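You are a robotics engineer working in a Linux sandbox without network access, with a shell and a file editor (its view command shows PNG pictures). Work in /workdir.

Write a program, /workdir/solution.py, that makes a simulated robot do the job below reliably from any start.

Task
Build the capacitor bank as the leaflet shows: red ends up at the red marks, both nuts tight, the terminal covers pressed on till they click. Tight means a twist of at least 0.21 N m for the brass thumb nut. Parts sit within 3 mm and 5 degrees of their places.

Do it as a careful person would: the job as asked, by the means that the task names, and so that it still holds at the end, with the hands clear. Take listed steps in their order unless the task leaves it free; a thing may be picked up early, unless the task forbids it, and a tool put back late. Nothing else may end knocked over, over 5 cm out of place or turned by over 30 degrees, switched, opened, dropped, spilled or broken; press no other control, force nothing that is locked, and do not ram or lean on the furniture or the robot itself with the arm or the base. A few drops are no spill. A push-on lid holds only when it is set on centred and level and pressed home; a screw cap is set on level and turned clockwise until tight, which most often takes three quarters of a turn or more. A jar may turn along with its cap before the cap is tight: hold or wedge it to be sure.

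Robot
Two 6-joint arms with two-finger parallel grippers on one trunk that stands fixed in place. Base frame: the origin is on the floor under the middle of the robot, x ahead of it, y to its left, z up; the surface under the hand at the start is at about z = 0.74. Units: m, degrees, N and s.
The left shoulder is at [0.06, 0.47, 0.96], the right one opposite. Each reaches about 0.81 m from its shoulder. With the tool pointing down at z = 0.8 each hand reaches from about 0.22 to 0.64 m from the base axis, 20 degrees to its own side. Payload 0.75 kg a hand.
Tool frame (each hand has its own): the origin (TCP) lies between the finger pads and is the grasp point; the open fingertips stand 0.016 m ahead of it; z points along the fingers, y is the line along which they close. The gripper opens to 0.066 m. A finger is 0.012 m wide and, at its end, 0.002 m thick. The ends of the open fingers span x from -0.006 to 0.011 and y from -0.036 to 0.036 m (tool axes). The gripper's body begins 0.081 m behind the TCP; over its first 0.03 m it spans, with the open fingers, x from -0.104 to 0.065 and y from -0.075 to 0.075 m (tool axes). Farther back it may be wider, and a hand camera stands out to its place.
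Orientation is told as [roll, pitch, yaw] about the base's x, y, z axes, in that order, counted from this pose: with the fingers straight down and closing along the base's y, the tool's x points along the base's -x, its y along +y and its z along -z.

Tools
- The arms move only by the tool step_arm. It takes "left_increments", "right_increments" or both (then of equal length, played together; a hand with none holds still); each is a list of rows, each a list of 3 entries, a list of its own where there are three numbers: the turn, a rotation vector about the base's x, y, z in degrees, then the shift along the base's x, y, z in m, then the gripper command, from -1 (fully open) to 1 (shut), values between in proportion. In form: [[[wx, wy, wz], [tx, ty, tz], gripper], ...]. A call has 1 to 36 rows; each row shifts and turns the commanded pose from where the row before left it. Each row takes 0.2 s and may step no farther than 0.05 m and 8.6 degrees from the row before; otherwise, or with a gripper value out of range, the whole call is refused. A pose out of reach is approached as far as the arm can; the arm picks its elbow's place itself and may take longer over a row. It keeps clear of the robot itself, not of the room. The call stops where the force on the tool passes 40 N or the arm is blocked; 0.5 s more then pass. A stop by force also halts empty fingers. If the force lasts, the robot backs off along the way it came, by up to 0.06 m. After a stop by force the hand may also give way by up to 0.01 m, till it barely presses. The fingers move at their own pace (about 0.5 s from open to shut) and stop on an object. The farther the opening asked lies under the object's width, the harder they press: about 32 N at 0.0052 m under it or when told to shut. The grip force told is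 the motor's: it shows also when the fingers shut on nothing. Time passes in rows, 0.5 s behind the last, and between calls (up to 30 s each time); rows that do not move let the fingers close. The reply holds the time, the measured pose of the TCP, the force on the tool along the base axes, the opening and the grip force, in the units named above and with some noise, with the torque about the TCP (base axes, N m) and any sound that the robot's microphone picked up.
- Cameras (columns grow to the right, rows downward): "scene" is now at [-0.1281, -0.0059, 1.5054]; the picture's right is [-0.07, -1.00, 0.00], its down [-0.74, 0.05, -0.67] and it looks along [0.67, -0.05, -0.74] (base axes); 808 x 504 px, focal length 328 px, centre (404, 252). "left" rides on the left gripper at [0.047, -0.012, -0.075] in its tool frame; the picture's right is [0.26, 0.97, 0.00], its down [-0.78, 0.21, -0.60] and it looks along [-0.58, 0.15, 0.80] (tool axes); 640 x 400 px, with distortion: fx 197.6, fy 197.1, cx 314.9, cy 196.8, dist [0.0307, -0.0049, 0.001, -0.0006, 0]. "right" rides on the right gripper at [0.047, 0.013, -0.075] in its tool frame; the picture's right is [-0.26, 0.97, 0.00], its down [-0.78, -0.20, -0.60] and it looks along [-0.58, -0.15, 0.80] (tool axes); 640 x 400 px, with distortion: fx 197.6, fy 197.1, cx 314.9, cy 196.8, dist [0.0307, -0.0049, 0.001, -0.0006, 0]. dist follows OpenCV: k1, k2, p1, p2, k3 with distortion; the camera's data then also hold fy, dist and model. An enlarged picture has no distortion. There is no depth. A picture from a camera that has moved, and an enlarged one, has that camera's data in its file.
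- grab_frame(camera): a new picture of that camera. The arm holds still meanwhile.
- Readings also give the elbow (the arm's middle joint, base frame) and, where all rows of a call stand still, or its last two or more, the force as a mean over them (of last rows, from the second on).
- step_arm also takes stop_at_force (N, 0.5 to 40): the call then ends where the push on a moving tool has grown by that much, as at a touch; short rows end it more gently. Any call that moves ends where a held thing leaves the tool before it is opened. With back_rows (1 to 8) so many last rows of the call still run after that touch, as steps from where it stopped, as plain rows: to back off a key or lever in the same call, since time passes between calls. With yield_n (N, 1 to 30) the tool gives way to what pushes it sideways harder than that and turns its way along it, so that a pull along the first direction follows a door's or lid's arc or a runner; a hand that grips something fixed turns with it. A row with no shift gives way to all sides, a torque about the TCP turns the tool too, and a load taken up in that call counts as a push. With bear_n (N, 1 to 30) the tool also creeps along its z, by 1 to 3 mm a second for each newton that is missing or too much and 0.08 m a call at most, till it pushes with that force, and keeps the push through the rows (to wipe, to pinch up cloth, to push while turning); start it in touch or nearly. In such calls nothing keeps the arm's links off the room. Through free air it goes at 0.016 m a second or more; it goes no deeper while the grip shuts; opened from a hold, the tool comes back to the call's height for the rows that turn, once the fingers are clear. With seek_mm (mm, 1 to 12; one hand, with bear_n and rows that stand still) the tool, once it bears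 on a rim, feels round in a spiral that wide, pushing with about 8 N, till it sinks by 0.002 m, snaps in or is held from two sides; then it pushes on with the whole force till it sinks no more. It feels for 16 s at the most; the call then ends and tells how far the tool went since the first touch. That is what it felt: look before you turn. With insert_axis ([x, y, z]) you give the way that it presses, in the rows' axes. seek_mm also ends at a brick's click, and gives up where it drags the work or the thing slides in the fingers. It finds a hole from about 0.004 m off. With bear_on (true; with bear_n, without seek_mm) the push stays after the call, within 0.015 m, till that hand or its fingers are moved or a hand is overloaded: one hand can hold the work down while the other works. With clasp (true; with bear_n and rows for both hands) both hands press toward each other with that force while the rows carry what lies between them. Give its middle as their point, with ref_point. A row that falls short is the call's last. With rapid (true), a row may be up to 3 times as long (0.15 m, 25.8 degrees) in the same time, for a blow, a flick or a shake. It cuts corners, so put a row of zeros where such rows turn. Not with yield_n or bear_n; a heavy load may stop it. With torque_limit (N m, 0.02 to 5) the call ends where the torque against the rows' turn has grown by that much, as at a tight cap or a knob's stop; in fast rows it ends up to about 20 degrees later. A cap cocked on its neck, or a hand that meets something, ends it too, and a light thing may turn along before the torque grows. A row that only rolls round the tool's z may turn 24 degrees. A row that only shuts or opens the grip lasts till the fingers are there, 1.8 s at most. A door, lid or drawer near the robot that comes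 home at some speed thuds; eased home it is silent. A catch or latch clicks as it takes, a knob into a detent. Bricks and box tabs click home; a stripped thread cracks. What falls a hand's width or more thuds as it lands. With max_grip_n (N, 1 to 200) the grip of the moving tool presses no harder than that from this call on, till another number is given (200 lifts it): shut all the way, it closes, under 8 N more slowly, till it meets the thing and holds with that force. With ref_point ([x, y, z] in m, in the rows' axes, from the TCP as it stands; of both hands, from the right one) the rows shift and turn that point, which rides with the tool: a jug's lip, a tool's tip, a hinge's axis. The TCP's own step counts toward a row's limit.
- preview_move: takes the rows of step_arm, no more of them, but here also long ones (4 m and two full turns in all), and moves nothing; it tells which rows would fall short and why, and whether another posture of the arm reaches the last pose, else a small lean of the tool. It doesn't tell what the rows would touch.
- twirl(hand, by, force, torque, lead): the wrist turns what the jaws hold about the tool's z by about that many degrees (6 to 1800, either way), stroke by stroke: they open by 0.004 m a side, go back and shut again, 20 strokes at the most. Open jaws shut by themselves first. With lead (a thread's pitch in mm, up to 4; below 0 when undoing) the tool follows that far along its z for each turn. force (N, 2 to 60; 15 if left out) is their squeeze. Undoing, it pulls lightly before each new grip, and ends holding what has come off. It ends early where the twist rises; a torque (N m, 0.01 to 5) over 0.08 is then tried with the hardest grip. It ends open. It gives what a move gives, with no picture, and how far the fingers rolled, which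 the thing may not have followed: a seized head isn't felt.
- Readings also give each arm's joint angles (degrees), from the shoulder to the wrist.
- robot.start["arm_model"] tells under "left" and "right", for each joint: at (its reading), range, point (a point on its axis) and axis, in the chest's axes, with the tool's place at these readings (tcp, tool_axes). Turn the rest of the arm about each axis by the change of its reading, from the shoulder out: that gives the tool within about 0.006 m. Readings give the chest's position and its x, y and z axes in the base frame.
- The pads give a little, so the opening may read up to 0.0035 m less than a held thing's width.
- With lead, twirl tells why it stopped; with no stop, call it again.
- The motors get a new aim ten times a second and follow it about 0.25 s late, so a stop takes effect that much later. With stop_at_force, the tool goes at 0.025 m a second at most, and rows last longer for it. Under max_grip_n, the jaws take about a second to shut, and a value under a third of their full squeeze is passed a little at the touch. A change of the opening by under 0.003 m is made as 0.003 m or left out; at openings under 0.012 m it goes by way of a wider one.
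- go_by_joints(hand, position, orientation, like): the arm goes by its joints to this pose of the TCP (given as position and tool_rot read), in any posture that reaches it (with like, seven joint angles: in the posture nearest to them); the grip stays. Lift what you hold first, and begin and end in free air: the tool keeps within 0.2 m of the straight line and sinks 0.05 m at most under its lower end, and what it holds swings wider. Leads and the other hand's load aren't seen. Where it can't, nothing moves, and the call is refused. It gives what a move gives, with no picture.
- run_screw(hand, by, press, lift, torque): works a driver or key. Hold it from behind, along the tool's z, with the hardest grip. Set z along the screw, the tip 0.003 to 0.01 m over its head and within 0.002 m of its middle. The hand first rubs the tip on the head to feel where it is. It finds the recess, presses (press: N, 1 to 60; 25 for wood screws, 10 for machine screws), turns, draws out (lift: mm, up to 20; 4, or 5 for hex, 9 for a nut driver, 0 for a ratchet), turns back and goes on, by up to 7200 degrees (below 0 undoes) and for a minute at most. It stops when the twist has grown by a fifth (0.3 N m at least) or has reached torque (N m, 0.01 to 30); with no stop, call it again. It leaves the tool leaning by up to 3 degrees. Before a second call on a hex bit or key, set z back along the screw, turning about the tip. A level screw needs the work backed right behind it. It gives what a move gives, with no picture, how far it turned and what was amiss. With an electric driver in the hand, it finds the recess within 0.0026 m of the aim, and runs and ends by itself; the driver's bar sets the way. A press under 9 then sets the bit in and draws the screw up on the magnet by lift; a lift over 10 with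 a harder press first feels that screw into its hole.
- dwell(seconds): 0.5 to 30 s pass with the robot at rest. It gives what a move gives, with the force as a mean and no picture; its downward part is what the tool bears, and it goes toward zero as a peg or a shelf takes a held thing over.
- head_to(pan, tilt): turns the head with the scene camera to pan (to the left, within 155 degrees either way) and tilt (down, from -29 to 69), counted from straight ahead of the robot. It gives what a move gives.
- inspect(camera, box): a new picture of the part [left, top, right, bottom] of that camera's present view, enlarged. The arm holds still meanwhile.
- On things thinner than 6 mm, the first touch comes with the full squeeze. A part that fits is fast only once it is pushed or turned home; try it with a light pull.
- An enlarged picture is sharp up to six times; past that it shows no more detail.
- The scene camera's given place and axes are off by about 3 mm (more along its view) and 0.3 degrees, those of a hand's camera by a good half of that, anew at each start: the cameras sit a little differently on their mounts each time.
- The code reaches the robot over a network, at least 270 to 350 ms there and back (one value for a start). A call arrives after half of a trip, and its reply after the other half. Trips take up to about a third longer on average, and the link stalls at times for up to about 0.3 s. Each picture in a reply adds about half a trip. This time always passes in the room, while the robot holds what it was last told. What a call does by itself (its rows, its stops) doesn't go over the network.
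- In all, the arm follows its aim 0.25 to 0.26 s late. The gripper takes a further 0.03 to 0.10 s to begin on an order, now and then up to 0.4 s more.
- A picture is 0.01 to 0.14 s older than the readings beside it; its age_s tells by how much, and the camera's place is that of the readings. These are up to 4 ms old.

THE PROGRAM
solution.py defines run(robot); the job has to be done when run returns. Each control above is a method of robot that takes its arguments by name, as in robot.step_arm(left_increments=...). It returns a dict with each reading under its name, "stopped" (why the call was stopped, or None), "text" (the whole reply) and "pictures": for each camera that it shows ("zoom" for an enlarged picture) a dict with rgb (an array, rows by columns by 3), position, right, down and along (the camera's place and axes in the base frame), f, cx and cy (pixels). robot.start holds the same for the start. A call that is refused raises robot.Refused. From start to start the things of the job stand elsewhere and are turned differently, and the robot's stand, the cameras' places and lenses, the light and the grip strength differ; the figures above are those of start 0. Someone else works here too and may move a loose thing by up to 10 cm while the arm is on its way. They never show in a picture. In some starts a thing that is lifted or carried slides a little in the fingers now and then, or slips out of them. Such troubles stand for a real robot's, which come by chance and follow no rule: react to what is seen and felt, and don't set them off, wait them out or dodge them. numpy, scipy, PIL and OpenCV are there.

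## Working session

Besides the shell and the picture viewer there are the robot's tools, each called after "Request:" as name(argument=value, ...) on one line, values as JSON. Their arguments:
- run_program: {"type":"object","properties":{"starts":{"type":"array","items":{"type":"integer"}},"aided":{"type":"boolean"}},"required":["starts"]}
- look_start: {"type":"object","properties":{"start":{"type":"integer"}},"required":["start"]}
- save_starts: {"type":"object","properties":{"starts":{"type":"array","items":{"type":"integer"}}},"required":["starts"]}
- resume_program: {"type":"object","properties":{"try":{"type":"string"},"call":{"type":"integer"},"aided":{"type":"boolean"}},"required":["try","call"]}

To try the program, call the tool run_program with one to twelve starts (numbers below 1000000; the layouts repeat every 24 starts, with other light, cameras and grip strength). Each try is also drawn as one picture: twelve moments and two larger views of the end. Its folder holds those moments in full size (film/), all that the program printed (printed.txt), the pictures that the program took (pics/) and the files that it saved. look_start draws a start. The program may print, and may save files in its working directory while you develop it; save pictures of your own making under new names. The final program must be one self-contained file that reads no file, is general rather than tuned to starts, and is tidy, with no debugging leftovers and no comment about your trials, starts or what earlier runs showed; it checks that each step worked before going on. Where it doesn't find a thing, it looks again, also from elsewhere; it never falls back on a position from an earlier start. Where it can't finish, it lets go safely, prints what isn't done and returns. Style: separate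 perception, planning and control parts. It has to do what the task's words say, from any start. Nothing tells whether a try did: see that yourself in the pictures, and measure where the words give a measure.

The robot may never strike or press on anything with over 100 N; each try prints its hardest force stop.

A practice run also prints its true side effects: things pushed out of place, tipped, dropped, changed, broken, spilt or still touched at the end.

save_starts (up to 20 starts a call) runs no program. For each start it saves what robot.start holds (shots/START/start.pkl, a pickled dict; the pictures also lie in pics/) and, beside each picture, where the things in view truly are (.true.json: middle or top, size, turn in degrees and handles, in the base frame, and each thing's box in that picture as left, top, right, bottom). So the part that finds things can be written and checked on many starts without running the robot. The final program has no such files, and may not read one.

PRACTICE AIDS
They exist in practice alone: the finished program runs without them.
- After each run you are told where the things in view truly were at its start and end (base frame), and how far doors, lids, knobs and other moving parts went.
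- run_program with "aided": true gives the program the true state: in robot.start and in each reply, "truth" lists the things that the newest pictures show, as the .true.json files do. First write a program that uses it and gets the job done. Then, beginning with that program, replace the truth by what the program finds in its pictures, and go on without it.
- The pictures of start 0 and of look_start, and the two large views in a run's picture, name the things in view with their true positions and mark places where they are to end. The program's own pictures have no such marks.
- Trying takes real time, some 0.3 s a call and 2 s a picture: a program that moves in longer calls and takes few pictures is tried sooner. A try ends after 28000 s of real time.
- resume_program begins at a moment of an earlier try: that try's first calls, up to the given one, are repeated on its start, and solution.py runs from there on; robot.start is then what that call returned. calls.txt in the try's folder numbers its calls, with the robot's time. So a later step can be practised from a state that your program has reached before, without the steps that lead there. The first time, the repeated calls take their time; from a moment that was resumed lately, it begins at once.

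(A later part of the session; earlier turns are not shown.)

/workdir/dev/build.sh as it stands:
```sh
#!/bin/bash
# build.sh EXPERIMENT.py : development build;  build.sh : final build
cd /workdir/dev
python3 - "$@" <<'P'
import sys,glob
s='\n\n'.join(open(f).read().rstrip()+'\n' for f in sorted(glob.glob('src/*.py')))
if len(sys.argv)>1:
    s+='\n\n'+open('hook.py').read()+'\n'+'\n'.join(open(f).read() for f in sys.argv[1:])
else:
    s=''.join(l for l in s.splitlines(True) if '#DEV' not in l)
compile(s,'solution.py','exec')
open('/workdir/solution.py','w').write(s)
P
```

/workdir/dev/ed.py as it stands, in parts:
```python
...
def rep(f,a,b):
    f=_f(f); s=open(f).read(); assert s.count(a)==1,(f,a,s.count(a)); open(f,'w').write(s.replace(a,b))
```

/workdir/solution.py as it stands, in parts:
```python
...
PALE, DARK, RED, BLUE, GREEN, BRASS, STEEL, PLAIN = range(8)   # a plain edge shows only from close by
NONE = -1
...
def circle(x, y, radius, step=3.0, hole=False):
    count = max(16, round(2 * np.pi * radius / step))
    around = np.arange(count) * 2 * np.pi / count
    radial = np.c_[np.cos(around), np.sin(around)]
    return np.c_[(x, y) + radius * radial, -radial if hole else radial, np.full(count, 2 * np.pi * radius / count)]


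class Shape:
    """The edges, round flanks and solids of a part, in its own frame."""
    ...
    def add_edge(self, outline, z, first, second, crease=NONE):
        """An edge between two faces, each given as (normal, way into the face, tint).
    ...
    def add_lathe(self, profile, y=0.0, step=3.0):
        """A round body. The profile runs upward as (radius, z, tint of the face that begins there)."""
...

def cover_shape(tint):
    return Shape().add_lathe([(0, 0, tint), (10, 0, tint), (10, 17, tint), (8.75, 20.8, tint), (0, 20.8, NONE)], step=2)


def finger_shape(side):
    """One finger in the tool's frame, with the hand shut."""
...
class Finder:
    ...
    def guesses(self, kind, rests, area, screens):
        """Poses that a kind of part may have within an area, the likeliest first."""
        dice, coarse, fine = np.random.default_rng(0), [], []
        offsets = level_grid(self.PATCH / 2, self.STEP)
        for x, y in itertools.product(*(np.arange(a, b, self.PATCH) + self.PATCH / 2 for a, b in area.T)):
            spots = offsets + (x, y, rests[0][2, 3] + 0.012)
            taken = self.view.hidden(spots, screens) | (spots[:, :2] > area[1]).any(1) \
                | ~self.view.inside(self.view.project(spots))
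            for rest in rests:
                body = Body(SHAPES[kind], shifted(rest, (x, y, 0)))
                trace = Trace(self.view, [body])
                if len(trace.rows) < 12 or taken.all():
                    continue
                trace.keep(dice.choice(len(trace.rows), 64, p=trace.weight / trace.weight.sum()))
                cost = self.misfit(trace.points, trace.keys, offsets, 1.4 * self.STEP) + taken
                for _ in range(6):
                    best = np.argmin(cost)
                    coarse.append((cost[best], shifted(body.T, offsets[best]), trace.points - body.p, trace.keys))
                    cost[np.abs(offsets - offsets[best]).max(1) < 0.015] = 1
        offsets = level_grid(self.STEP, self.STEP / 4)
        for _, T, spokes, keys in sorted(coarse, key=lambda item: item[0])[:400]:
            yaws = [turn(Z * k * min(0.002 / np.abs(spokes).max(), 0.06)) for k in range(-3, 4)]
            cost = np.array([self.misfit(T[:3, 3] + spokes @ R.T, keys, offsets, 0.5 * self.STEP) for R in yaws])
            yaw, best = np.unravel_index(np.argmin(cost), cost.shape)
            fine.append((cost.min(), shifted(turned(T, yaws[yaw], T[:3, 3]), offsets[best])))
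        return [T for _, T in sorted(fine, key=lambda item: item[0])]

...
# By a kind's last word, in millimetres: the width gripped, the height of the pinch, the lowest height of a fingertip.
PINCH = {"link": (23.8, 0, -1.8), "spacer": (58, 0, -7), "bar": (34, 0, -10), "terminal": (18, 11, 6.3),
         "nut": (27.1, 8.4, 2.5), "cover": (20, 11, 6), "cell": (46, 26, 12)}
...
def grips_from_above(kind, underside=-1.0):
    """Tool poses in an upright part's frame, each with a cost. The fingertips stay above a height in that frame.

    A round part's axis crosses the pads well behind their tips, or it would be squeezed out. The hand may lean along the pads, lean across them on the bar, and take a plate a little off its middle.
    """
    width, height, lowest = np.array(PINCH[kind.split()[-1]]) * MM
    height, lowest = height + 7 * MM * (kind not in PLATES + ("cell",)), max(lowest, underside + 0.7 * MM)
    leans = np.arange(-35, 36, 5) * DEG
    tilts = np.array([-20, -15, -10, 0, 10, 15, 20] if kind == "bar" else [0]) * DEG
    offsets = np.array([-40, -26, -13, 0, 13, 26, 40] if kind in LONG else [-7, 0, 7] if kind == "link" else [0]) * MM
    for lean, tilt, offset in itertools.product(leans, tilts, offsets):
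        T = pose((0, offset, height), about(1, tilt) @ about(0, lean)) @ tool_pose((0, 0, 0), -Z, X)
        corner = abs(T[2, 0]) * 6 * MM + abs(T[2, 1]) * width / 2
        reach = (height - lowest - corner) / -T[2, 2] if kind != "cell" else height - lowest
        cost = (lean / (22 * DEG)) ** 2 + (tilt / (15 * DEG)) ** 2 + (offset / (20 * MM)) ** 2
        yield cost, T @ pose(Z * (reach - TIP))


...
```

```bash
cd /workdir/dev; cat src/75_work*
```

```text
# ======================================================================================
# Control: picking up, passing on and putting in
# ======================================================================================

def misfit(part, seat):
    """How a part lies off a pose: the shift, the slope of its length (of a plate), and its tilt."""
    tilt = angle(part.axis, seat[:3, 2])
    if part.kind in PLATES:
        return part.p - seat[:3, 3], np.arcsin(min(size(np.cross(part.T[:3, 1], seat[:3, 1])), 1)), min(tilt, np.pi - tilt)
    return part.p - seat[:3, 3], 0, tilt


def is_down(part, seat, height, leeway=0.0):
    """Whether a part has come down to a height over its seat, all along and level."""
    shift, slope, tilt = misfit(part, seat)
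    ends = 0.03 * np.sin(slope) if part.kind == "link" else 0
    return shift[2] + ends < height + 2 * MM + leeway and tilt < 4.5 * DEG and slope < (3 if part.kind == "link" else 1.1) * DEG


def is_threaded(part, seat, depth):
    """Whether a nut's bore has come over the tip of its post, so that it slides down when it is let go."""
    shift, _, tilt = misfit(part, seat)
    return part.kind == "nut" and size(shift[:2]) < 2.5 * MM and shift[2] + 4.3 * MM * np.sin(tilt) < depth - 0.8 * MM


class Worker(Bench):
    """The robot's skills with single parts."""

    def sight(self, camera, part, basis):
        """Finds a part near where it is believed to be. Tells the share of its edges that show, or 0."""
        view, before = self.rig.close_up(camera, part), part.T
        case(part.kind.replace(" ", "_"), view, part, basis, self.others(part))  #DEV
        trace, spread = locate(view, [part], part, basis, self.others(part))
        if part.kind == "nut" and camera != "scene":
            trace = fit_teeth(view, part, basis, self.others(part), before)
        note("sight", camera, part.kind, "%.2f %.0f" % trace.support(), tw(twist_between(before, part.T)), "sd", tw(np.sqrt(np.diag(spread))))  #DEV
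        overlay(trace, "sight")  #DEV
        if not credible(trace):
            part.T = before
            return 0
        return trace.support()[0]

    def sight_whole(self, plate):
        """Finds a long plate with the scene camera, which alone sees both its ends."""
        return any(self.sight("scene", plate, scale * slack(np.array([1.2, 3, 1.2]), np.array([0.4, 0.4, 0.3]), plate.T[:3, :3]))
                   for scale in (1, 3))

    def check_hold(self, arm):
        """Measures how the load sits in the fingers."""
        if abs(arm.opening - width_of(arm.load.kind)) > 5 * MM:
            raise Trouble(f"the {arm.load.kind} isn't in the hand")
        hold, swings = arm.hold, () if arm.load.kind in LONG else (20, -20, 40, -40)
        for mm, deg, swung in ((2.5, 3, 0), (5, 9, 0), *((3, 6, swung) for swung in swings)):
            arm.hold = turned(hold, about(1, swung * DEG), Z * 0.012)
            seen = self.sight(arm.side, arm.load, slack(np.array([mm, 0.6, mm]), np.array([0.6, deg, 0.6]), arm.T[:3, :3]))
            if seen:
                break
        else:
            arm.hold, arm.load.T = hold, arm.T @ hold
        if not (arm.load.kind in LONG and self.sight_whole(arm.load)) and not seen:
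            raise Trouble(f"the {arm.load.kind} doesn't show in the hand")
        arm.hold = inverse(arm.T) @ arm.load.T

    def look(self, arm):
        """Measures the load against the holder. A long plate hides the holder from the hand's camera."""
        if arm.load.kind in LONG:
            self.watch_holder()
        else:
            self.take_bearings(arm)
        self.check_hold(arm)

    def feel(self, arm, goal):
        """Lets the fingertips down on a face that they should touch at a pose, to learn how far ahead they truly are."""
        stuck = 0
        for _ in range(12):
            before = arm.T[2, 3]
            arm.steer(shifted(goal, Z * (before - goal[2, 3] - 0.003 - 0.002 * stuck)), free=False)
            stuck = stuck + 1 if before - arm.T[2, 3] < 0.4 * MM else 0
            note("  feel", tw(twist_between(goal, arm.T)))  #DEV
            if stuck >= 2 and before - goal[2, 3] < 0.005:
                break
        self.unsettle()
        if self.take_bearings(arm) and stuck >= 2:
            note("floor", (goal[2, 3] - arm.T[2, 3]) * 1e3, arm.calibration.errors[6:9] * 1e3)  #DEV
            arm.calibration.learn_height(arm.q, goal[2, 3] - arm.T[2, 3])

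    def feel_floor(self, arm):
        """Touches the holder's floor, if the arm reaches it with ease."""
        goal = tool_pose(carry(self.holder.T, (0, 0.104 * np.sign(arm.chain.shoulder[1]), TIP)), -Z, X * np.sign(arm.chain.shoulder[1]))
        if strain(arm, goal) > 4:
            return
        self.travel(arm, shifted(goal, Z * 0.03), 0.012)
        self.take_bearings(arm)
        for gap in (0.012, 0.005):
            arm.steer(shifted(goal, Z * gap))
        self.feel(arm, goal)
        arm.glide(shifted(goal, Z * 0.03), free=False)

    def grasp(self, arm, part, grip, toward, doubt):
        """Closes in on a part from a direction and grips it. doubt(mm) gives the part's slack."""
        for gaps, off in (((0.018,), 4), ((0.007, 0.002, 0), 1.5)):
            if not self.sight(arm.side, part, doubt(off)):
                self.missed = part
                raise Trouble(f"the {part.kind} isn't where it was")
            for gap in gaps:
                arm.steer(backed(part.T @ grip, gap, toward))
                note("  down", gap, tw(twist_between(backed(part.T @ grip, gap, toward), arm.T)))  #DEV
        for attempt in range(8):
            miss, leeway = arm.T[:3, 3] - (part.T @ grip)[:3, 3], 1 + 0.35 * max(attempt - 1, 0)
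            if size(miss[:2]) < 1.2 * MM * leeway and abs(miss[2]) < (1.5 if part.kind == "cell" else 0.7) * MM * leeway:
                break
            arm.steer(part.T @ grip)
            note("  again", tw(twist_between(part.T @ grip, arm.T)))  #DEV
        else:
            raise Trouble(f"the fingers don't come to the {part.kind}")
        hold = inverse(arm.T) @ part.T
        arm.set_grip(1.0)
        note("grasp", part.kind, arm.opening * 1e3, arm.force, tw(twist_between(part.T @ grip, arm.T)))  #DEV
        if abs(arm.opening - width_of(part.kind)) > 5 * MM:
            raise Trouble(f"the fingers missed the {part.kind}")
        arm.load, arm.hold = part, shifted(hold, -Y * (hold[1, 3] - inverse(grip)[1, 3]))

    def check_way_up(self, arm, part):
        """Makes sure of the way up of a nut or a cover, which looks much the same either way."""
        basis = lying_slack(part, 4, 12, 0.15, 0.2)
        share, T = self.sight(arm.side, part, basis), part.T
        if share < 0.8:
            part.T = T @ pose(Z * part.shape.bounds[1][2], UPSIDE_DOWN)
            if self.sight(arm.side, part, basis) > max(share + 0.12, 0.7):
                raise Trouble(f"the {part.kind} lies the other way up")
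            part.T = T

    def pick(self, arm, part, tool):
        """Comes down on a part, grips it and lifts it."""
        self.park(self.rig.partner(arm))
        self.travel(arm, backed(tool, 0.055 if part.kind == "cell" else 0.045, Z), gape(part.kind))
        self.take_bearings(arm)
        if part.kind.endswith(("nut", "cover")):
            T = part.T
            self.check_way_up(arm, part)
            tool = shifted(tool, part.p - T[:3, 3]) if abs(part.axis[2]) > 0.9 else part.T @ inverse(T) @ tool
        level = (1.2, 0.6) if part.kind == "cell" else (0.15, 0.2)   # only a cell is big enough to show its own height
        self.grasp(arm, part, inverse(part.T) @ tool, Z,
                   lambda off: lying_slack(part, off, off * (1 + 2 * has_fallen(part)), *level))
        self.loose.remove(part)
        if part.p[2] < self.holder.p[2] + 0.07:
            self.vacated.append(Body(part.shape, part.T, part.kind))
        arm.glide(shifted(arm.T, Z * 0.035))
        self.check_hold(arm)

    def pass_on(self, giver, placer, goal):
        """Passes a cell to the other hand, on its way to the hand that puts it in at a goal."""
        taker, cell, room = self.rig.partner(giver), giver.load, self.room()
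        plans = (plan_handover(giver, taker, room, grip)[1] for grip in passing_grips(taker, placer, room, goal))
        give, take = next(filter(None, plans), (None, None))
        if give is None:
            raise Trouble("no way to pass the cell on")
        grip = inverse(give @ giver.hold) @ take
        self.park(taker)
        self.travel(giver, give)
        self.travel(taker, backed(take, 0.07), WIDEST)
        self.check_hold(giver)
        taker.glide(backed(cell.T @ grip, 0.045))
        giver.load = None
        try:
            self.grasp(taker, cell, grip, None, lambda off: slack(off, np.array([0.6, 0.6, 0]) * off, cell.T[:3, :3]))
        except Trouble:
            giver.load = cell
            taker.set_grip(-1.0)
            taker.glide(backed(taker.T, 0.06), free=False)
            raise
        giver.set_grip(-1.0)
        note("passed", tw(twist_between(take, taker.T)), tw(twist_between(give, giver.T)), giver.force, taker.force)  #DEV
        giver.glide(backed(giver.T, 0.06))
        self.check_hold(taker)
        return taker

    def take(self, kind, plans):
        """Picks up the handiest loose part of a kind. plans(part) gives the ways to do so: cost, arm and tool pose."""
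        options = [(*plan, part) for part in self.loose if part.kind == kind for plan in plans(part)]
        if not options:
            raise Trouble(f"no {kind} is in sight")
        cost, arm, tool, part = min(options, key=lambda option: option[0])
        note("take", cost, arm.side, part.p)  #DEV
        if cost == np.inf:
            raise Trouble(f"no {kind} can be gripped")
        self.pick(arm, part, tool)
        return arm

    def fetch_cell(self, place):
        """Gets a cell into the hand that best reaches its place, gripped at the end that is to be on top. Gives that arm."""
        goal = self.holder.T @ place.T
        placer, helper = sorted(self.rig.arms.values(),
                                key=lambda arm: placing_grips(arm, self.room(), goal)[0][0] + 2 * (arm is self.rig.left))
        arm = self.rig.laden or self.take("cell", lambda cell: [plan_cell(placer, helper, self.room(without=cell), cell, goal)])
        while arm.hold[2, 2] * goal[2, 2] > -0.7 or (arm is helper and self.stance(arm, place, self.room())[0] > 4):
            arm = self.pass_on(arm, placer, goal)
        return arm

    def carrying(self, arm, part, place):
        """The cost of taking a part to a place with one hand, and the tool's pose to pick it up."""
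        return plan_carry(arm, self.room(without=part), part, self.holder.T @ place.T, place.depth + 0.02)

    def stand_up(self, kind):
        """Stands the fallen parts of a kind on their bases again, by quarter turns."""
        def plans(part):
            for arm in self.rig.arms.values() if has_fallen(part) else ():
                cost, tool = best_stance(arm, self.room(without=part), grips_on_fallen(part), gape(kind), 0.045)
                yield cost, arm, tool

        for _ in range(5):
            if self.rig.laden or not any(has_fallen(part) for part in self.loose if part.kind == kind):
                return
            self.lay_down(self.take(kind, plans))
        raise Trouble(f"the {kind} doesn't stand up")

    def fetch(self, place, rank):
        """Gets a part for a place into a hand that reaches it, if need be by way of a shelf. Gives that arm.

        Of like parts it prefers the one that has the place's rank from the left, so that none is left too far from its place.
        """
        kind, targets = place.kind, {}
        for arm in self.rig.arms.values():
            onward = [(Body(SHAPES[kind], self.holder.T @ shelf.T, kind), shelf) for shelf in shelves(kind)]
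            targets[arm] = [(0, place)] + [(2 + self.carrying(self.rig.partner(arm), part, place)[0], shelf) for part, shelf in onward]

        def plans(part):
            off_rank = abs(sum(other.kind == kind and other.p[1] > part.p[1] for other in self.loose) - rank)
            for arm in targets:
                cost, target = cheapest(targets[arm], lambda target: self.carrying(arm, part, target)[0])
                yield cost + (arm is self.rig.left) + 3 * off_rank, arm, target and self.carrying(arm, part, target)[1]

        self.stand_up(kind)
        arm = self.rig.laden or self.take(kind, plans)
        _, target = cheapest(targets[arm], lambda target: 1.5 * self.stance(arm, target, self.room())[0])
        if target is None:
            self.lay_down(arm)
            raise Trouble(f"the {kind} can't be put in as it was held")
        if target is place:
            return arm
        self.put(arm, target)
        self.seated.remove(target.part)
        self.loose.append(target.part)
        target.part.T = pose((*target.part.p[:2], self.seat_for(target)[2, 3]))
        return self.take(kind, lambda part: plans(part) if part is target.part else ())

    def lay_down(self, arm):
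        """Lays the load where a part lay before."""
        part, goal = arm.load, plan_laying(arm, self.room(arm), self.vacated)
        if goal is None:
            raise Trouble(f"there is no room to lay down the {part.kind}")
        self.travel(arm, shifted(goal, Z * 0.04))
        self.take_bearings(arm)
        self.line_up(arm, goal @ arm.hold, 0.008)
        self.sink(arm, goal @ arm.hold, -0.002, -0.002)
        self.let_go(arm)
        part.T = settled(part)
        self.loose.append(part)

    def bring(self, arm, goal, free=True):
        """Steers the load to a pose. Tells how far its guides then are from their places, seen from above."""
        arm.steer(goal @ inverse(arm.hold), guides(arm.load), free)
        return guides(arm.load) - carry(goal @ inverse(arm.load.T), guides(arm.load))

    def line_up(self, arm, seat, gap):
        """Brings the load right over its seat."""
        for _ in range(5):
            miss = self.bring(arm, shifted(seat, Z * gap))
            note("  line", gap, (miss * 1e3).round(1).ravel(), tw(twist_between(seat, arm.load.T))[3:])  #DEV
            if np.abs(miss[:, :2]).max() < 0.7 * MM and miss[:, 2].min() < 1.5 * MM:
                break

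    def sink(self, arm, seat, floor, rim=np.inf):
        """Lets the load down to a height over its seat, or till it sinks no more. Below a rim it gives way to its guides.

        Tells how far beside the seat it first met something.
        """
        press, aside, landing = 0.003, np.zeros(3), None
        while press < 0.007:
            height = arm.load.p[2] - seat[2, 3]
            if height < floor:
                break
            miss = self.bring(arm, shifted(seat, aside + Z * max(height - press, -0.003)), free=False).mean(0) * (1, 1, 0)
            sunk = height - (arm.load.p[2] - seat[2, 3])
            note("  sink", round(press * 1e3, 1), (aside[:2] * 1e3).round(1), tw(twist_between(seat, arm.load.T)))  #DEV
            if landing is None and height - sunk < rim + 3 * MM:
                landing = miss + aside
            if sunk > 0.6 * MM:
                press = 0.003
            elif height - sunk < 1.2 * MM or (height - sunk > rim and press > 0.004):
                break
            else:
                press, aside = press + 0.0012, aside + 0.7 * miss * (height - sunk < rim)
        return np.zeros(3) if landing is None else landing

    def seat_for(self, place):
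        """The pose for a place's part, shifted by the play of the parts that it is slipped over."""
        goal = self.holder.T @ place.T
        plays = [carry(under.part.T @ inverse(under.part.seat), goal[:3, 3]) - goal[:3, 3] + under.part.seat[:3, 3]
                 - carry(self.holder.T, under.T[:3, 3]) for under in place.over]
        return shifted(goal, np.mean(plays, 0) * (1, 1, 0)) if plays else goal

    def stance(self, arm, place, room):
        """The cost of putting the load in a place as it is held, and the tool's pose for that."""
        return best_stance(arm, room, stances(place.kind, self.seat_for(place), inverse(arm.hold)),
                           width_of(place.kind) + 0.006, place.depth + 0.02)

    def hover(self, arm, place):
        """Carries the load to just above its guides. Gives its pose in the seat."""
        self.park(self.rig.partner(arm))
        _, tool = self.stance(arm, place, self.room(arm))
        if tool is None:
            raise Trouble(f"no way to put in the {place.name}")
        seat = tool @ arm.hold
        self.travel(arm, shifted(tool, Z * (place.depth + 0.025)))
        for gap in (0.012, 0.005):
            self.look(arm)
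            seat = pose(self.seat_for(place)[:3, 3], seat[:3, :3])
            miss = self.bring(arm, shifted(seat, Z * (place.depth + gap)))
            note("  bring", gap, (miss * 1e3).round(1).ravel())  #DEV
        return seat

    def insert(self, arm, place, seat):
        """Lets the load down to where it comes to rest. Where it catches on a rim, it is lifted and tried a little aside."""
        landings = []
        for attempt in range(10):
            seat, aside = pose(self.seat_for(place)[:3, 3], seat[:3, :3]), next_aim(landings)
            note("aim", aside * 1e3)  #DEV
            self.line_up(arm, shifted(seat, aside), place.depth + 0.002)
            for floor in ([place.depth - 0.01] if place.depth - place.rest > 0.02 else []) + [place.rest - 0.002]:
                landing = aside + self.sink(arm, shifted(seat, aside), floor, place.depth - 0.002)
                self.unsettle(0.7)
                self.look(arm)
                note("held at", tw(twist_between(seat, arm.load.T)), "landing", landing * 1e3)  #DEV
                if not (is_down(arm.load, seat, max(floor, place.rest), 0.12 * MM * attempt) or is_threaded(arm.load, seat, place.depth)):
                    break
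            else:
                return
            landings.append(landing)
            arm.glide(shifted(arm.T, Z * (place.depth + 0.007 + seat[2, 3] - arm.load.p[2])), free=False)
            self.look(arm)
        raise Trouble(f"the {place.name} doesn't go in")

    def let_go(self, arm):
        """Opens the fingers a little, and less where that wedges them, and draws them away."""
        arm.relax()
        part, arm.load = arm.load, None
        clear = backed(arm.T, 0.048 if part.kind == "cell" else 0.035, Z)
        for spare in (0.007, 0.001, 0.007):
            arm.set_grip(grip_command(width_of(part.kind) + spare))
            arm.glide(clear)
            if size(clear[:3, 3] - arm.T[:3, 3]) < 0.02:
                return
        raise Trouble(f"the fingers don't come clear of the {part.kind}")

    def sits(self, arm, place, part, seat, leeway):
        """Tells whether a part that was let go sits in its place."""
        if not (part.kind in LONG and self.sight_whole(part)) \
                and not any(self.sight(camera, part, slack(1.5, 1.5)) for camera in (arm.side, "scene")):
            raise Trouble(f"the {place.name} doesn't show in its place")
        seat = pose(self.seat_for(place)[:3, 3], seat[:3, :3])
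        note("seated at", misfit(part, seat)[0] * 1e3, round(misfit(part, seat)[2] / DEG, 1))  #DEV
        return size(misfit(part, seat)[0][:2]) < 2.6 * MM + leeway and is_down(part, seat, place.rest, 0.5 * MM + leeway)

    def look_in(self, place):
        """Looks whether a lost part lies at its place. One that doesn't sit right there counts as loose."""
        seat = shifted(self.seat_for(place), Z * place.rest)
        part = Body(SHAPES[place.kind], seat, place.kind)
        if not any(self.sight("scene", part, slack(off, off / (3 if part.kind in LONG else 0.7))) > 0.7 for off in (1.5, 5)):
            return
        if size(misfit(part, seat)[0][:2]) < 2.6 * MM and is_down(part, seat, 0):
            place.part, part.seat = part, seat
        (self.seated if place.part else self.loose).append(part)

    def put(self, arm, place, make_fast=None):
        """Puts the load in its place. If it then doesn't sit right, it is taken again."""
        part = arm.load
        for attempt in range(3):
            seat = self.hover(arm, place)
            self.rig.heard = ""
            self.insert(arm, place, seat)
            if make_fast:
                make_fast(arm)
            self.let_go(arm)
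            self.unsettle(0.7)
            part.seat = pose(self.seat_for(place)[:3, 3] + Z * place.rest, seat[:3, :3])
            self.seated.append(part)
            try:
                self.take_bearings(arm)
                if self.sits(arm, place, part, seat, 0.4 * MM * attempt):
                    place.part = part
                    return
            finally:
                if place.part is None:
                    self.seated.remove(part)
            self.grasp(arm, part, inverse(arm.hold), Z, lambda off: slack(off / 2, off / 2))
            arm.glide(shifted(arm.T, Z * (place.depth + 0.01)), free=False)
        raise Trouble(f"the {place.name} doesn't sit right")
```

```bash
cd /workdir/dev; cat src/77_fasten* src/80_main*; cat hook.py full.py
```

```text
# ======================================================================================
# Control: screwing down the nuts and pressing on the covers
# ======================================================================================

PITCH = 1.25 * MM
CLEAR = 1.7 * MM          # a nut that is seen this high over the bar surely still runs free
SNUG, TIGHT, FIRM = 0.2, 0.34, 0.42   # N m at the wrist's motor, of which up to 0.1 is the wrist's own friction
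ASTRIDE = width_of("nut") + 11 * MM


class Fitter(Worker):
    """The robot's skills with parts that have to be made fast."""

    def nearest(self, part):
        return min(self.rig.arms.values(), key=lambda arm: size(part.p - arm.chain.shoulder))

    def nut_height(self, arm, place):
        """Measures how far a nut stands above the bar."""
        nut = place.part
        self.take_bearings(arm)
        if not self.sight(arm.side, nut, slack(np.array([0.4, 0.4, 1.5]), np.array([0.4, 0.4, 0]))):
            raise Trouble(f"{place.name} doesn't show on its post")
        seat = self.seat_for(place)
        nut.T = nut.seat = shifted(seat, Z * (nut.p[2] - seat[2, 3]))
        note("HEIGHT", place.name, round((nut.p[2] - seat[2, 3]) * 1e3, 2))  #DEV
        return nut.p[2] - seat[2, 3]

    def astride(self, arm, place):
        """The tool's pose for turning a nut, at the wrist's present roll."""
        stance, _ = turning_stance(arm, self.seat_for(place))
        return stance @ pose(R=about(2, arm.q[5] - arm.calibration.joints(stance)[5]))

    def straddle(self, arm, place):
        """Lowers the open fingers on both sides of a nut, clear of the bar and well down the knurl."""
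        spare = 0.5 * max(place.part.p[2] - self.seat_for(place)[2, 3] - MM, 0)
        for attempt in range(7):
            goal, leeway = shifted(self.astride(arm, place), Z * spare), 0.25 * MM * attempt
            miss = twist_between(goal @ pose(Z * TIP), arm.T @ pose(Z * TIP))
            note("  straddle", tw(miss))  #DEV
            if size(miss[:2]) < 1.8 * MM + leeway and abs(miss[2]) < 1.6 * MM + spare + leeway / 2 and size(miss[3:]) < 3 * DEG:
                return
            if size(miss[:2]) > 6 * MM and miss[2] < 0.012:
                break
            arm.steer(goal)
            arm.relax()
        raise Trouble(f"the fingers don't come to {place.name}")

    def reach_nut(self, arm, place):
        """Brings the open fingers to just above a nut."""
        stance, _ = turning_stance(arm, self.seat_for(place))
        note("reach", arm.side, angle(stance[:3, 2], -Z) / DEG, _ / DEG)  #DEV
        self.travel(arm, backed(stance, 0.04), ASTRIDE)
        for gap in (0.025, 0.012):
            self.nut_height(arm, place)
            arm.glide(backed(self.astride(arm, place), gap))

    def feel_bar(self, arm, place):
        """Touches the bar beside a nut, so as to know how low the fingertips may go."""
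        stance = self.astride(arm, place)
        corner = carry(stance, Z * TIP)[2] - 6 * MM * np.sin(angle(stance[:3, 2], -Z))
        self.feel(arm, shifted(stance, Z * (self.seat_for(place)[2, 3] - corner)))
        arm.glide(self.astride(arm, place), free=False)

    def grip_nut(self, arm, place, roll, grip=1.0):
        """Lifts the open fingers, rolls them to an angle, lowers them and shuts them on a nut."""
        if abs(roll - arm.q[5]) > 70 * DEG:
            arm.glide(backed(self.astride(arm, place), 0.009))
        arm.roll(roll)
        self.straddle(arm, place)
        arm.set_grip(grip)
        self.unsettle()
        if abs(arm.opening - width_of("nut")) > 2 * MM:
            raise Trouble(f"the fingers missed {place.name}")

    def leave_nut(self, arm, place):
        """Opens the fingers and tells how high the nut stands."""
        note("rolled", round(arm.opening * 1e3, 1), tw(twist_between(self.astride(arm, place), arm.T)), arm.force, arm.torque)  #DEV
        arm.set_grip(grip_command(ASTRIDE))
        self.unsettle()
        return self.nut_height(arm, place)

    def run_down(self, arm, place):
        """Spins a nut down till it is just clear of the bar. Its height is both reckoned and seen."""
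        nut, height = place.part, self.nut_height(arm, place)
        allowed = 2 * np.pi * (height / PITCH + 3)
        while allowed > 0:
            left = (height - CLEAR) / PITCH * 2 * np.pi
            if left < 90 * DEG:
                return
            sweep = min(left, 2 * turning_stance(arm, self.seat_for(place))[1])
            self.grip_nut(arm, place, -sweep / 2, grip_command(width_of("nut") - 0.0045))
            arm.roll(sweep / 2)
            height, allowed = height - PITCH * sweep / (2 * np.pi), allowed - sweep
            nut.T = nut.seat = shifted(self.seat_for(place), Z * height)
            height += 0.1 * np.sqrt(sweep) * (self.leave_nut(arm, place) - height)
            note("  filtered", round(height * 1e3, 2))  #DEV
        raise Trouble(f"{place.name} doesn't run down")

    def twist(self, arm, place, wanted, back=0.0):
        """Turns a nut with the hardest grip, a little at a time, till the wrist feels a twist; then back by an angle.

        Where the fingers slip first, they grip anew; after a few such slips a lesser twist will do, if it is tight.
        """
        stance, limit = turning_stance(arm, self.seat_for(place))
        skewed, allowed, peaks = 0.3 * np.sin(angle(stance[:3, 2], -Z)), 1300 * DEG, []
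        while allowed > 0:
            roll, felt, peak = -min(limit, 100 * DEG), [0, 0], 0
            self.grip_nut(arm, place, roll)
            start = arm.T[:3, 3]
            while roll < min(limit, 130 * DEG) and peak < wanted and size(arm.T[:3, 3] - start) < 3.5 * MM:
                step = (16 if max(felt) < 0.15 and len(peaks) + (wanted > SNUG) < 1 else 8) * DEG
                roll, allowed = roll + step, allowed - step
                arm.roll(roll)
                felt = [felt[1], -arm.torque @ arm.T[:3, 2] - skewed]
                peak = max(peak, np.mean(felt))
                note("twist", place.name, round(roll / DEG), round(arm.q[5] / DEG, 1), round(felt[1], 2), (arm.T[:3, 3] - start) * 1e3)  #DEV
            arm.roll(arm.q[5] - (peak >= wanted) * min(back, 2 * limit) - DEG)
            if self.leave_nut(arm, place) < CLEAR + MM and peak >= SNUG:
                peaks.append(peak)
                if peak >= wanted or (len(peaks) >= 3 and max(peaks) >= TIGHT):
                    return
        raise Trouble(f"{place.name} doesn't get tight")

    def fasten(self, first, second):
        """Tightens both nuts evenly, so that the bar stays level. The idle hand holds the holder by the other nut."""
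        hands = {place: self.nearest(place.part) for place in (first, second)}
        for place in (first, second):
            self.reach_nut(hands[place], place)
            self.feel_bar(hands[place], place)
            self.run_down(hands[place], place)
            checkpoint(self, place.name + " down")  #DEV
        for place, other, wanted, back in ((second, first, SNUG, 80 * DEG), (first, second, SNUG, 0),
                                           (second, first, FIRM, 0), (first, second, FIRM, 0)):
            self.grip_nut(hands[other], other, 0)
            self.nut_height(hands[place], place)
            self.twist(hands[place], place, wanted, back)
            self.leave_nut(hands[other], other)
        for arm in hands.values():
            arm.glide(backed(arm.T, 0.04))

    def press_home(self, arm, point, pushes):
        """Pushes down harder and harder till something clicks."""
        for newtons in pushes:
            if "snap" not in self.rig.heard:
                arm.press(point, newtons)
                note("press", newtons, arm.force, arm.T[:3, 3] * 1e3)  #DEV
        self.unsettle()

    def press_held(self, arm):
        self.press_home(arm, arm.load.p, (6, 10, 14, 18))

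    def click_on(self, place):
        """Presses a cover that didn't click as it was held, with the shut fingertips on its top."""
        arm = self.nearest(place.part)
        for _ in range(3):
            if "snap" in self.rig.heard:
                return
            self.park(self.rig.partner(arm))
            top = place.part.seat @ pose(Z * place.part.shape.bounds[1][2])
            grips = [(cost, top @ spin @ pose(R=grip[:3, :3]) @ pose(-Z * TIP))
                     for cost, grip in grips_from_above(place.kind) for spin in spins(place.kind)]
            _, tool = best_stance(arm, self.room(arm, place.part), grips, 0, 0.03)
            if tool is None:
                break
            self.travel(arm, shifted(tool, Z * 0.025), 0)
            self.take_bearings(arm)
            for gap in (0.01, 0.004, 0.002):
                arm.steer(shifted(tool, Z * gap))
            self.press_home(arm, top[:3, 3], (3, 8, 14, 20, 25, 30))
            arm.glide(shifted(tool, Z * 0.03), free=False)
        if "snap" not in self.rig.heard:
            raise Trouble(f"the {place.name} doesn't click")
# ======================================================================================
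# Control: the job, step by step
# ======================================================================================

class Builder(Fitter):
    """Works through the leaflet, and picks up the thread again after a trouble."""

    def __init__(self, robot):
        super().__init__(robot)
        self.places = leaflet()

    def steps(self):
        """The job's steps, each with its name."""
        steps = [("finding the parts", self.prepare)]
        steps += [(place.name, functools.partial(self.fill, place)) for place in self.places]
        nuts = [place for place in self.places if place.kind == "nut"]
        steps.insert(-2, ("tightening the nuts", functools.partial(self.fasten, *nuts)))
        return steps + [("clearing the hands", self.clear_away)]

    def clear_away(self):
        for arm in (self.rig.right, self.rig.left):
            self.park(arm)

    def prepare(self):
        self.clear_away()
        self.survey()
        for arm in (self.rig.left, self.rig.right):
            self.park(self.rig.partner(arm))
            self.calibrate(arm)
            self.feel_floor(arm)

    def fill(self, place):
        if place.part is None and self.missing(place.kind):
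            self.look_in(place)
        if place.part is None:
            ys = [(self.holder.T @ other.T)[1, 3] for other in self.places if other.kind == place.kind and other.part is None]
            arm = self.fetch_cell(place) if place.kind == "cell" else self.fetch(place, sum(y > ys[0] for y in ys))
            self.put(arm, place, self.press_held if place.kind.endswith("cover") else None)
        if place.kind.endswith("cover"):
            self.click_on(place)

    def back_off(self, arm):
        """Lets go of all but its load, and lifts a hand clear of the work."""
        if arm.load and abs(arm.opening - width_of(arm.load.kind)) > 5 * MM:
            arm.load = None
        if not arm.load:
            arm.set_grip(grip_command(arm.opening + 0.008))
        on_guides = arm.load and self.holder.shape.distance(carry(inverse(self.holder.T), arm.load.p) * (1, 1, 0)) < 0.01
        rise = min(self.holder.p[2] + POST_TOP * MM + 0.012 - guides(arm.load)[:, 2].min(), 0.08) if on_guides else 0.03
        goal = shifted(arm.T, Z * rise) if arm.load else backed(arm.T, rise, Z)
        if rise > 0 and Room(self.rig.partner(arm).bodies(), []).clearance(hand_bodies(goal, arm.opening), 0) > 0.01:
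            arm.glide(goal, free=False)
        arm.recall_command()

    def recover(self, afresh):
        """Draws both hands back and looks over the table. Afresh, it lays down what it holds and looks from elsewhere too."""
        for arm in self.rig.arms.values():
            self.back_off(arm)
        for arm in self.rig.arms.values():
            if afresh and arm.load and arm.load.kind != "cell":
                self.lay_down(arm)
        self.clear_away()
        if self.holder:
            self.survey_again()
            if afresh:
                self.look_around()

    def persist(self, step):
        """Does a step, if need be several times."""
        for attempt in range(6):
            try:
                if attempt:
                    self.recover(attempt in (2, 4))
                return step()
            except (Trouble, self.rig.robot.Refused) as trouble:
                note("TROUBLE", trouble)  #DEV
                checkpoint(self, "trouble")  #DEV
                last = trouble
        raise Trouble(str(last))

    def give_up(self):
        """Lays down what the hands hold and takes them away, as far as that can be done."""
        for action, arm in itertools.product((self.back_off, self.lay_down, self.park), self.rig.arms.values()):
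            if arm.load or action != self.lay_down:
                try:
                    action(arm)
                except (Trouble, self.rig.robot.Refused) as trouble:
                    print(f"While stopping: {trouble}.")

    def build(self, first=0):
        steps = self.steps()
        for number, (name, step) in enumerate(steps):
            if number < first: continue  #DEV
            self.number = number; checkpoint(self, name)  #DEV
            try:
                self.persist(step)
            except Trouble as trouble:
                self.give_up()
                print(f"Stopped, as {trouble}. Not done: {', '.join(name for name, _ in steps[number:])}.")
                return
        print("The capacitor bank is built.")


def run(robot):
    Builder(robot).build()
# ---------------- development harness (never in the final program) ----------------
import pickle, time, traceback, sys, base64, zlib
np.set_printoptions(precision=2,suppress=True,linewidth=200)
class Logged:
    def __init__(s,robot):
        s.robot=robot; s.start=robot.start; s.Refused=robot.Refused; s.n=0; s.f=open('log.pkl','wb'); s.t0=time.time(); s.t=0
        pickle.dump(('start',{},robot.start),s.f)
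    def __getattr__(s,name):
        if name.startswith('__'): raise AttributeError(name)
        def call(**k):
            s.n+=1
            w=time.time(); r=getattr(s.robot,name)(**k); s.t=r.get('t',s.t)
            rr=dict(r,real=time.time()-w)
            if rr.get('pictures'): rr['pictures']={c:{**p,'rgb':cv2.imencode('.jpg',p['rgb'],[1,97,cv2.IMWRITE_JPEG_SAMPLING_FACTOR,cv2.IMWRITE_JPEG_SAMPLING_FACTOR_444])[1]} for c,p in rr['pictures'].items()}
            pickle.dump((name,k,rr),s.f); s.f.flush()
            extra=[l for l in r.get('text','').split('\n') if not l.startswith(('left_','right_','chest','head pan','t:','taken','left joints','right joints','stops so far')) and l.strip()] if name not in('grab_frame','inspect') else []
            if extra or r.get('stopped'): note('  !',name,r.get('stopped'),extra)
            return r
        return call
ROBOT=None; NOTES=open('notes.txt','w')
def note(*a):
    print(f'[{ROBOT.n if ROBOT else 0}]',*a,file=NOTES,flush=True)
def tw(t): return np.round(np.r_[t[:3]*1e3,t[3:]/DEG],1)
def overlay(tr,name,crop=False):
    v=tr.view; im=(255*np.clip(v.rgb,0,1)[:,:,::-1]**0.8).astype(np.uint8).copy()
    if len(tr.rows):
        off,sure=tr.match(2.5)
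        for p,n,a,s in zip(tr.pixels,tr.normal,off,sure):
            c=(0,255,0) if s>0.2 and abs(a)<1.2 else (255,0,255); t=n[::-1]*(1,-1)*1.5
            cv2.line(im,tuple(np.round((p-t)*8).astype(int).tolist()),tuple(np.round((p+t)*8).astype(int).tolist()),c,1,cv2.LINE_AA,3)
    cv2.imwrite(f'o{ROBOT.n:04d}_{name}.jpg',im)

RESUME=None
def _ids(robot):
    d={('shape',k):v for k,v in SHAPES.items()}; d.update({('f',k):v for k,v in FINGERS.items()})
    d.update({('g',k):v for k,v in globals().items() if isinstance(v,(type,Shape)) and k[0].isupper()}); d['robot',0]=robot
    return d
def checkpoint(obj,label):
    back={id(v):k for k,v in _ids(ROBOT).items()}
    class P(pickle.Pickler):
        def persistent_id(s,o): return back.get(id(o))
    with open(f'state_{ROBOT.n}.pkl','wb') as f: P(f).dump((ROBOT.n,obj))
    note('=====',label,f't={ROBOT.t:.0f} real={time.time()-ROBOT.t0:.0f}')
def case(name,view,*args):
    back={id(v):k for k,v in _ids(ROBOT).items()}
    class P(pickle.Pickler):
        def persistent_id(s,o): return back.get(id(o))
    rgb=view.rgb; view.rgb=cv2.imencode('.jpg',np.clip(rgb*200,0,255).round().astype(np.uint8),[1,98,cv2.IMWRITE_JPEG_SAMPLING_FACTOR,cv2.IMWRITE_JPEG_SAMPLING_FACTOR_444])[1]
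    with open(f'c{ROBOT.n:04d}_{name}.pkl','wb') as f: P(f).dump((view,)+args)
    view.rgb=rgb
def restore(path):
    d=_ids(ROBOT)
    class U(pickle.Unpickler):
        def persistent_load(s,k): return d[tuple(k)]
    ROBOT.n,obj=U(open(path,'rb')).load()
    return obj

def renew(B):
    old=B.places; B.places=leaflet()
    for a,b in zip(old,B.places): b.part=a.part
def run(robot):
    global ROBOT; ROBOT=robot=Logged(robot)
    try: job(robot)
    except Exception: note(traceback.format_exc())
def job(robot):
    B=Builder(robot); B.build(); note('===== END',f't={ROBOT.t:.0f} real={time.time()-ROBOT.t0:.0f}')
```

```bash
cd /workdir/dev; cp -r src src_ctx10; cat ed.py; python3 - <<'P'
from ed import *
rep('10' if False else '15','''def cover_shape(tint):
    return Shape().add_lathe([(0, 0, tint), (10, 0, tint), (10, 17, tint), (8.75, 20.8, tint), (0, 20.8, NONE)], step=2)
''','''def cover_shape(tint):
    shape = Shape().add_lathe([(0, 0, tint), (10, 0, tint), (10, 17, tint), (8.75, 20.8, tint), (0, 20.8, NONE)], step=2)
    shape.add_edge(circle(0, 0, 4, 2, hole=True), 0, ((0, -1), (-1, 0), PLAIN), ((1, 0), (0, 1), NONE), PLAIN)
    return shape
''')
rep('50','"terminal": (18, 11, 6.3)','"terminal": (18, 11, 7.2)')
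rep('75','''        for _ in range(5):
            if self.rig.laden or not''','''        for _ in range(6):
            if self.rig.laden or not''')
rep('50','''squeezed out. The hand may lean along the pads, lean across them on the bar, and take a plate a little off its middle.''','''squeezed out. The hand may lean
    along the pads, lean across them on the bar, and take a plate a little off its middle.''')
P
./build.sh; awk 'length>120{print NR": "length}' ../solution.py | wc -l; awk 'length>128{print NR": "length": "$0}' ../solution.py
```

```text
import glob
def _f(f): return glob.glob(f'/workdir/dev/src/{f}*.py')[0]
def sub(f,a,b,new):
    f=_f(f); s=open(f).read(); assert s.count(a)==1,(f,a,s.count(a)); i=s.index(a); j=s.index(b,i+1) if b else len(s)
    open(f,'w').write(s[:i]+new+s[j:])
def rep(f,a,b):
    f=_f(f); s=open(f).read(); assert s.count(a)==1,(f,a,s.count(a)); open(f,'w').write(s.replace(a,b))
55
133: 129:         rings = [(self.radius, z) for z in heights] + [(r, z) for r in np.arange(0, self.radius, step) for z in heights[[0, -1]]]
548: 129:         sharp = self.view.plain * np.clip((contrast - 2.2 * min(np.median(contrast), 1.5 * self.view.grain) - 0.01) / 0.06, 0, 1)
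559: 133:         tolerance = np.clip(0.35 * MM * self.view.focal[0] / np.linalg.norm(self.points - self.view.camera[:3, 3], axis=1), 1.2, 2.2)
747: 138:         return ways(37, ON_SIDE, range(0, 360, 18)) if fallen else ways(52) + ways(52, UPSIDE_DOWN) + ways(23, ON_SIDE, range(0, 360, 18))
761: 134:     rest = max(rest_poses(body.kind) + rest_poses(body.kind, True), key=lambda T: T[:3, 2] @ body.axis - 5 * abs(T[2, 3] - body.p[2]))
877: 157:                 if self.mark(body, known + sure) > {"cell": 0.68, "link": 0.8}.get(kind, 0.88 if long else 0.75) and not any(overlap(body, b) for b in sure):
1355: 131:     leaning = [(laying_cost(part.kind, T @ arm.hold), shifted(T, Z * (TABLE - carry(T @ arm.hold, part.shape.probes)[:, 2].min())))
1453: 132:         sag, play = np.array([[0, -3.1 * reach, -1.5 * forearm, 0, 0, 0], [0.12, 2.3 * reach, 1.4 * forearm, 0.12, 0.2, 0.2]]) * DEG
1541: 130:         effect = np.vstack([(rates[:3] + np.cross(rates[3:].T, way).T) * [[1], [1], [0.35]] for way in ways] + [rates[3:] * 0.03])
1779: 129:                 view = self.rig.zoom(arm.side, [(x, y, z) for x, y in itertools.product(*area.T) for z in (TABLE, TABLE + 0.05)])
1816: 134:         trace, spread = locate(view, landmarks, view, basis, self.others(*landmarks), free, {part: part.seat for part in self.seated})
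1887: 129:         return any(self.sight("scene", plate, scale * slack(np.array([1.2, 3, 1.2]), np.array([0.4, 0.4, 0.3]), plate.T[:3, :3]))
1929: 136:         goal = tool_pose(carry(self.holder.T, (0, 0.104 * np.sign(arm.chain.shoulder[1]), TIP)), -Z, X * np.sign(arm.chain.shoulder[1]))
2060: 135:             targets[arm] = [(0, place)] + [(2 + self.carrying(self.rig.partner(arm), part, place)[0], shelf) for part, shelf in onward]
2165: 138:                 if not (is_down(arm.load, seat, max(floor, place.rest), 0.12 * MM * attempt) or is_threaded(arm.load, seat, place.depth)):
```

```bash
cd /workdir/dev; for f in src/*.py; do grep -v '#DEV' $f | awk -v f=${f:4:2} 'length>120{print f": "$0}'; done
```

```text
10:         rings = [(self.radius, z) for z in heights] + [(r, z) for r in np.arange(0, self.radius, step) for z in heights[[0, -1]]]
15:     shape = Shape().add_lathe([(0, 0, tint), (10, 0, tint), (10, 17, tint), (8.75, 20.8, tint), (0, 20.8, NONE)], step=2)
15: LEAFLET = blocks(Hull([(x, y, z) for x, z in [(211, -14), (355, 256), (355, -14)] for y in (-212, 212)]))   # from the holder
20:         sharp = self.view.plain * np.clip((contrast - 2.2 * min(np.median(contrast), 1.5 * self.view.grain) - 0.01) / 0.06, 0, 1)
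20:         sure = np.maximum(np.clip((rise - 0.02) / 0.13, 0, 1) * (here > 0.025), sharp) * (here >= before) * (here >= after)
20:         tolerance = np.clip(0.35 * MM * self.view.focal[0] / np.linalg.norm(self.points - self.view.camera[:3, 3], axis=1), 1.2, 2.2)
20:     """Finds the pose of one thing within its slack, refined along with all free things. Gives the trace and its covariance.
25:         return [T for h in heights for T in ways(h, yaws=range(-90, 90, 3))] if fallen else ways(20, yaws=range(-9, 10, 3))
25:         return ways(37, ON_SIDE, range(0, 360, 18)) if fallen else ways(52) + ways(52, UPSIDE_DOWN) + ways(23, ON_SIDE, range(0, 360, 18))
25:     rest = max(rest_poses(body.kind) + rest_poses(body.kind, True), key=lambda T: T[:3, 2] @ body.axis - 5 * abs(T[2, 3] - body.p[2]))
25:                 if self.mark(body, known + sure) > {"cell": 0.68, "link": 0.8}.get(kind, 0.88 if long else 0.75) and not any(overlap(body, b) for b in sure):
45:     return hand_bodies(calibration.pose(q), opening) + [Body(LIMB, pose(a, swing(Z, b - a))) for a, b in zip(ends, ends[1:])]
50:     """Where a part belongs in the holder's frame, how deep it sinks in its guides, and the places it is slipped over."""
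50:     red, white = (Place(kind, kind, SLOTS[k], 85, 4.5, [cells[k]]) for kind, k in (("red terminal", 0), ("white terminal", 5)))
50:         yield angle(T[:3, 2], -part.axis) / (2 * DEG), shifted(T, Z * max(TABLE + MM - carry(T, corners)[:, 2].min(), 0))
50:     return cheapest(options, lambda T: max(crowding(arm, room, backed(T, gap, Z), opening) for gap in (0.004, rise / 2)))
50:     """The cost of bringing a cell to the hand that puts it in at a goal, the hand to pick it up and that hand's pose."""
50:         gaps.append(min(Room(hand_bodies(give, WIDEST), []).clearance(hand_bodies(take, WIDEST), -1) for give, take in pairs))
50:     """The tool's pose for turning the nut of a seat, as upright as a bent elbow allows, and how far the wrist may roll."""
50:     leaning = [(laying_cost(part.kind, T @ arm.hold), shifted(T, Z * (TABLE - carry(T @ arm.hold, part.shape.probes)[:, 2].min())))
60:     """One arm. Its soft joints sag and stick, so each command leads its joint by an amount that is learnt on the way."""
60:         self.calibration = Calibration(self.chain, inverse(read_pose(start, side)) @ camera_pose(start["pictures"][side]))
60:         sag, play = np.array([[0, -3.1 * reach, -1.5 * forearm, 0, 0, 0], [0.12, 2.3 * reach, 1.4 * forearm, 0.12, 0.2, 0.2]]) * DEG
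60:         torques = [axis @ np.cross(wrist - joint, self.force) for axis, joint in zip(axes, [self.chain.shoulder] * 2 + [elbow])]
60:             reply = self.rig.call("step_arm", **{self.side + "_increments": [self.row(T) for T in poses[first:first + 36]]})
60:             self.trim = np.clip(self.trim + 0.4 * shares * np.clip(last - self.q, -0.6 * DEG, 0.6 * DEG), -1.5 * DEG, 1.5 * DEG)
60:         effect = np.vstack([(rates[:3] + np.cross(rates[3:].T, way).T) * [[1], [1], [0.35]] for way in ways] + [rates[3:] * 0.03])
70:         return Room([b for b in self.bodies if b is not without] + (self.rig.partner(arm).bodies() if arm else []), self.walls)
70:         """Finds the holder anew in a view of the scene camera, within so many millimetres. Tells whether that worked."""
70:             trace, _ = locate(view, [probe], probe, lying_slack(probe, reach, reach / 4, 0, 0), self.others(self.holder))
70:             self.travel(arm, tool_pose((0.44, 0.2 * np.sign(arm.chain.shoulder[1]) - 0.1, 0.98), -Z - 0.2 * X, Y), WIDEST)
70:                 view = self.rig.zoom(arm.side, [(x, y, z) for x, y in itertools.product(*area.T) for z in (TABLE, TABLE + 0.05)])
70:         trace, spread = locate(view, landmarks, view, basis, self.others(*landmarks), free, {part: part.seat for part in self.seated})
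75:         return part.p - seat[:3, 3], np.arcsin(min(size(np.cross(part.T[:3, 1], seat[:3, 1])), 1)), min(tilt, np.pi - tilt)
75:     return shift[2] + ends < height + 2 * MM + leeway and tilt < 4.5 * DEG and slope < (3 if part.kind == "link" else 1.1) * DEG
75:         return any(self.sight("scene", plate, scale * slack(np.array([1.2, 3, 1.2]), np.array([0.4, 0.4, 0.3]), plate.T[:3, :3]))
75:             seen = self.sight(arm.side, arm.load, slack(np.array([mm, 0.6, mm]), np.array([0.6, deg, 0.6]), arm.T[:3, :3]))
75:         """Lets the fingertips down on a face that they should touch at a pose, to learn how far ahead they truly are."""
75:         goal = tool_pose(carry(self.holder.T, (0, 0.104 * np.sign(arm.chain.shoulder[1]), TIP)), -Z, X * np.sign(arm.chain.shoulder[1]))
75:             if size(miss[:2]) < 1.2 * MM * leeway and abs(miss[2]) < (1.5 if part.kind == "cell" else 0.7) * MM * leeway:
75:         """Gets a cell into the hand that best reaches its place, gripped at the end that is to be on top. Gives that arm."""
75:                                 key=lambda arm: placing_grips(arm, self.room(), goal)[0][0] + 2 * (arm is self.rig.left))
75:         arm = self.rig.laden or self.take("cell", lambda cell: [plan_cell(placer, helper, self.room(without=cell), cell, goal)])
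75:         Of like parts it prefers the one that has the place's rank from the left, so that none is left too far from its place.
75:             targets[arm] = [(0, place)] + [(2 + self.carrying(self.rig.partner(arm), part, place)[0], shelf) for part, shelf in onward]
75:         """Lets the load down to a height over its seat, or till it sinks no more. Below a rim it gives way to its guides.
75:             miss = self.bring(arm, shifted(seat, aside + Z * max(height - press, -0.003)), free=False).mean(0) * (1, 1, 0)
75:         """Lets the load down to where it comes to rest. Where it catches on a rim, it is lifted and tried a little aside."""
75:                 if not (is_down(arm.load, seat, max(floor, place.rest), 0.12 * MM * attempt) or is_threaded(arm.load, seat, place.depth)):
75:         return size(misfit(part, seat)[0][:2]) < 2.6 * MM + leeway and is_down(part, seat, place.rest, 0.5 * MM + leeway)
75:         if not any(self.sight("scene", part, slack(off, off / (3 if part.kind in LONG else 0.7))) > 0.7 for off in (1.5, 5)):
77:             if size(miss[:2]) < 1.8 * MM + leeway and abs(miss[2]) < 1.6 * MM + spare + leeway / 2 and size(miss[3:]) < 3 * DEG:
80:             ys = [(self.holder.T @ other.T)[1, 3] for other in self.places if other.kind == place.kind and other.part is None]
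80:         on_guides = arm.load and self.holder.shape.distance(carry(inverse(self.holder.T), arm.load.p) * (1, 1, 0)) < 0.01
80:         """Draws both hands back and looks over the table. Afresh, it lays down what it holds and looks from elsewhere too."""
```

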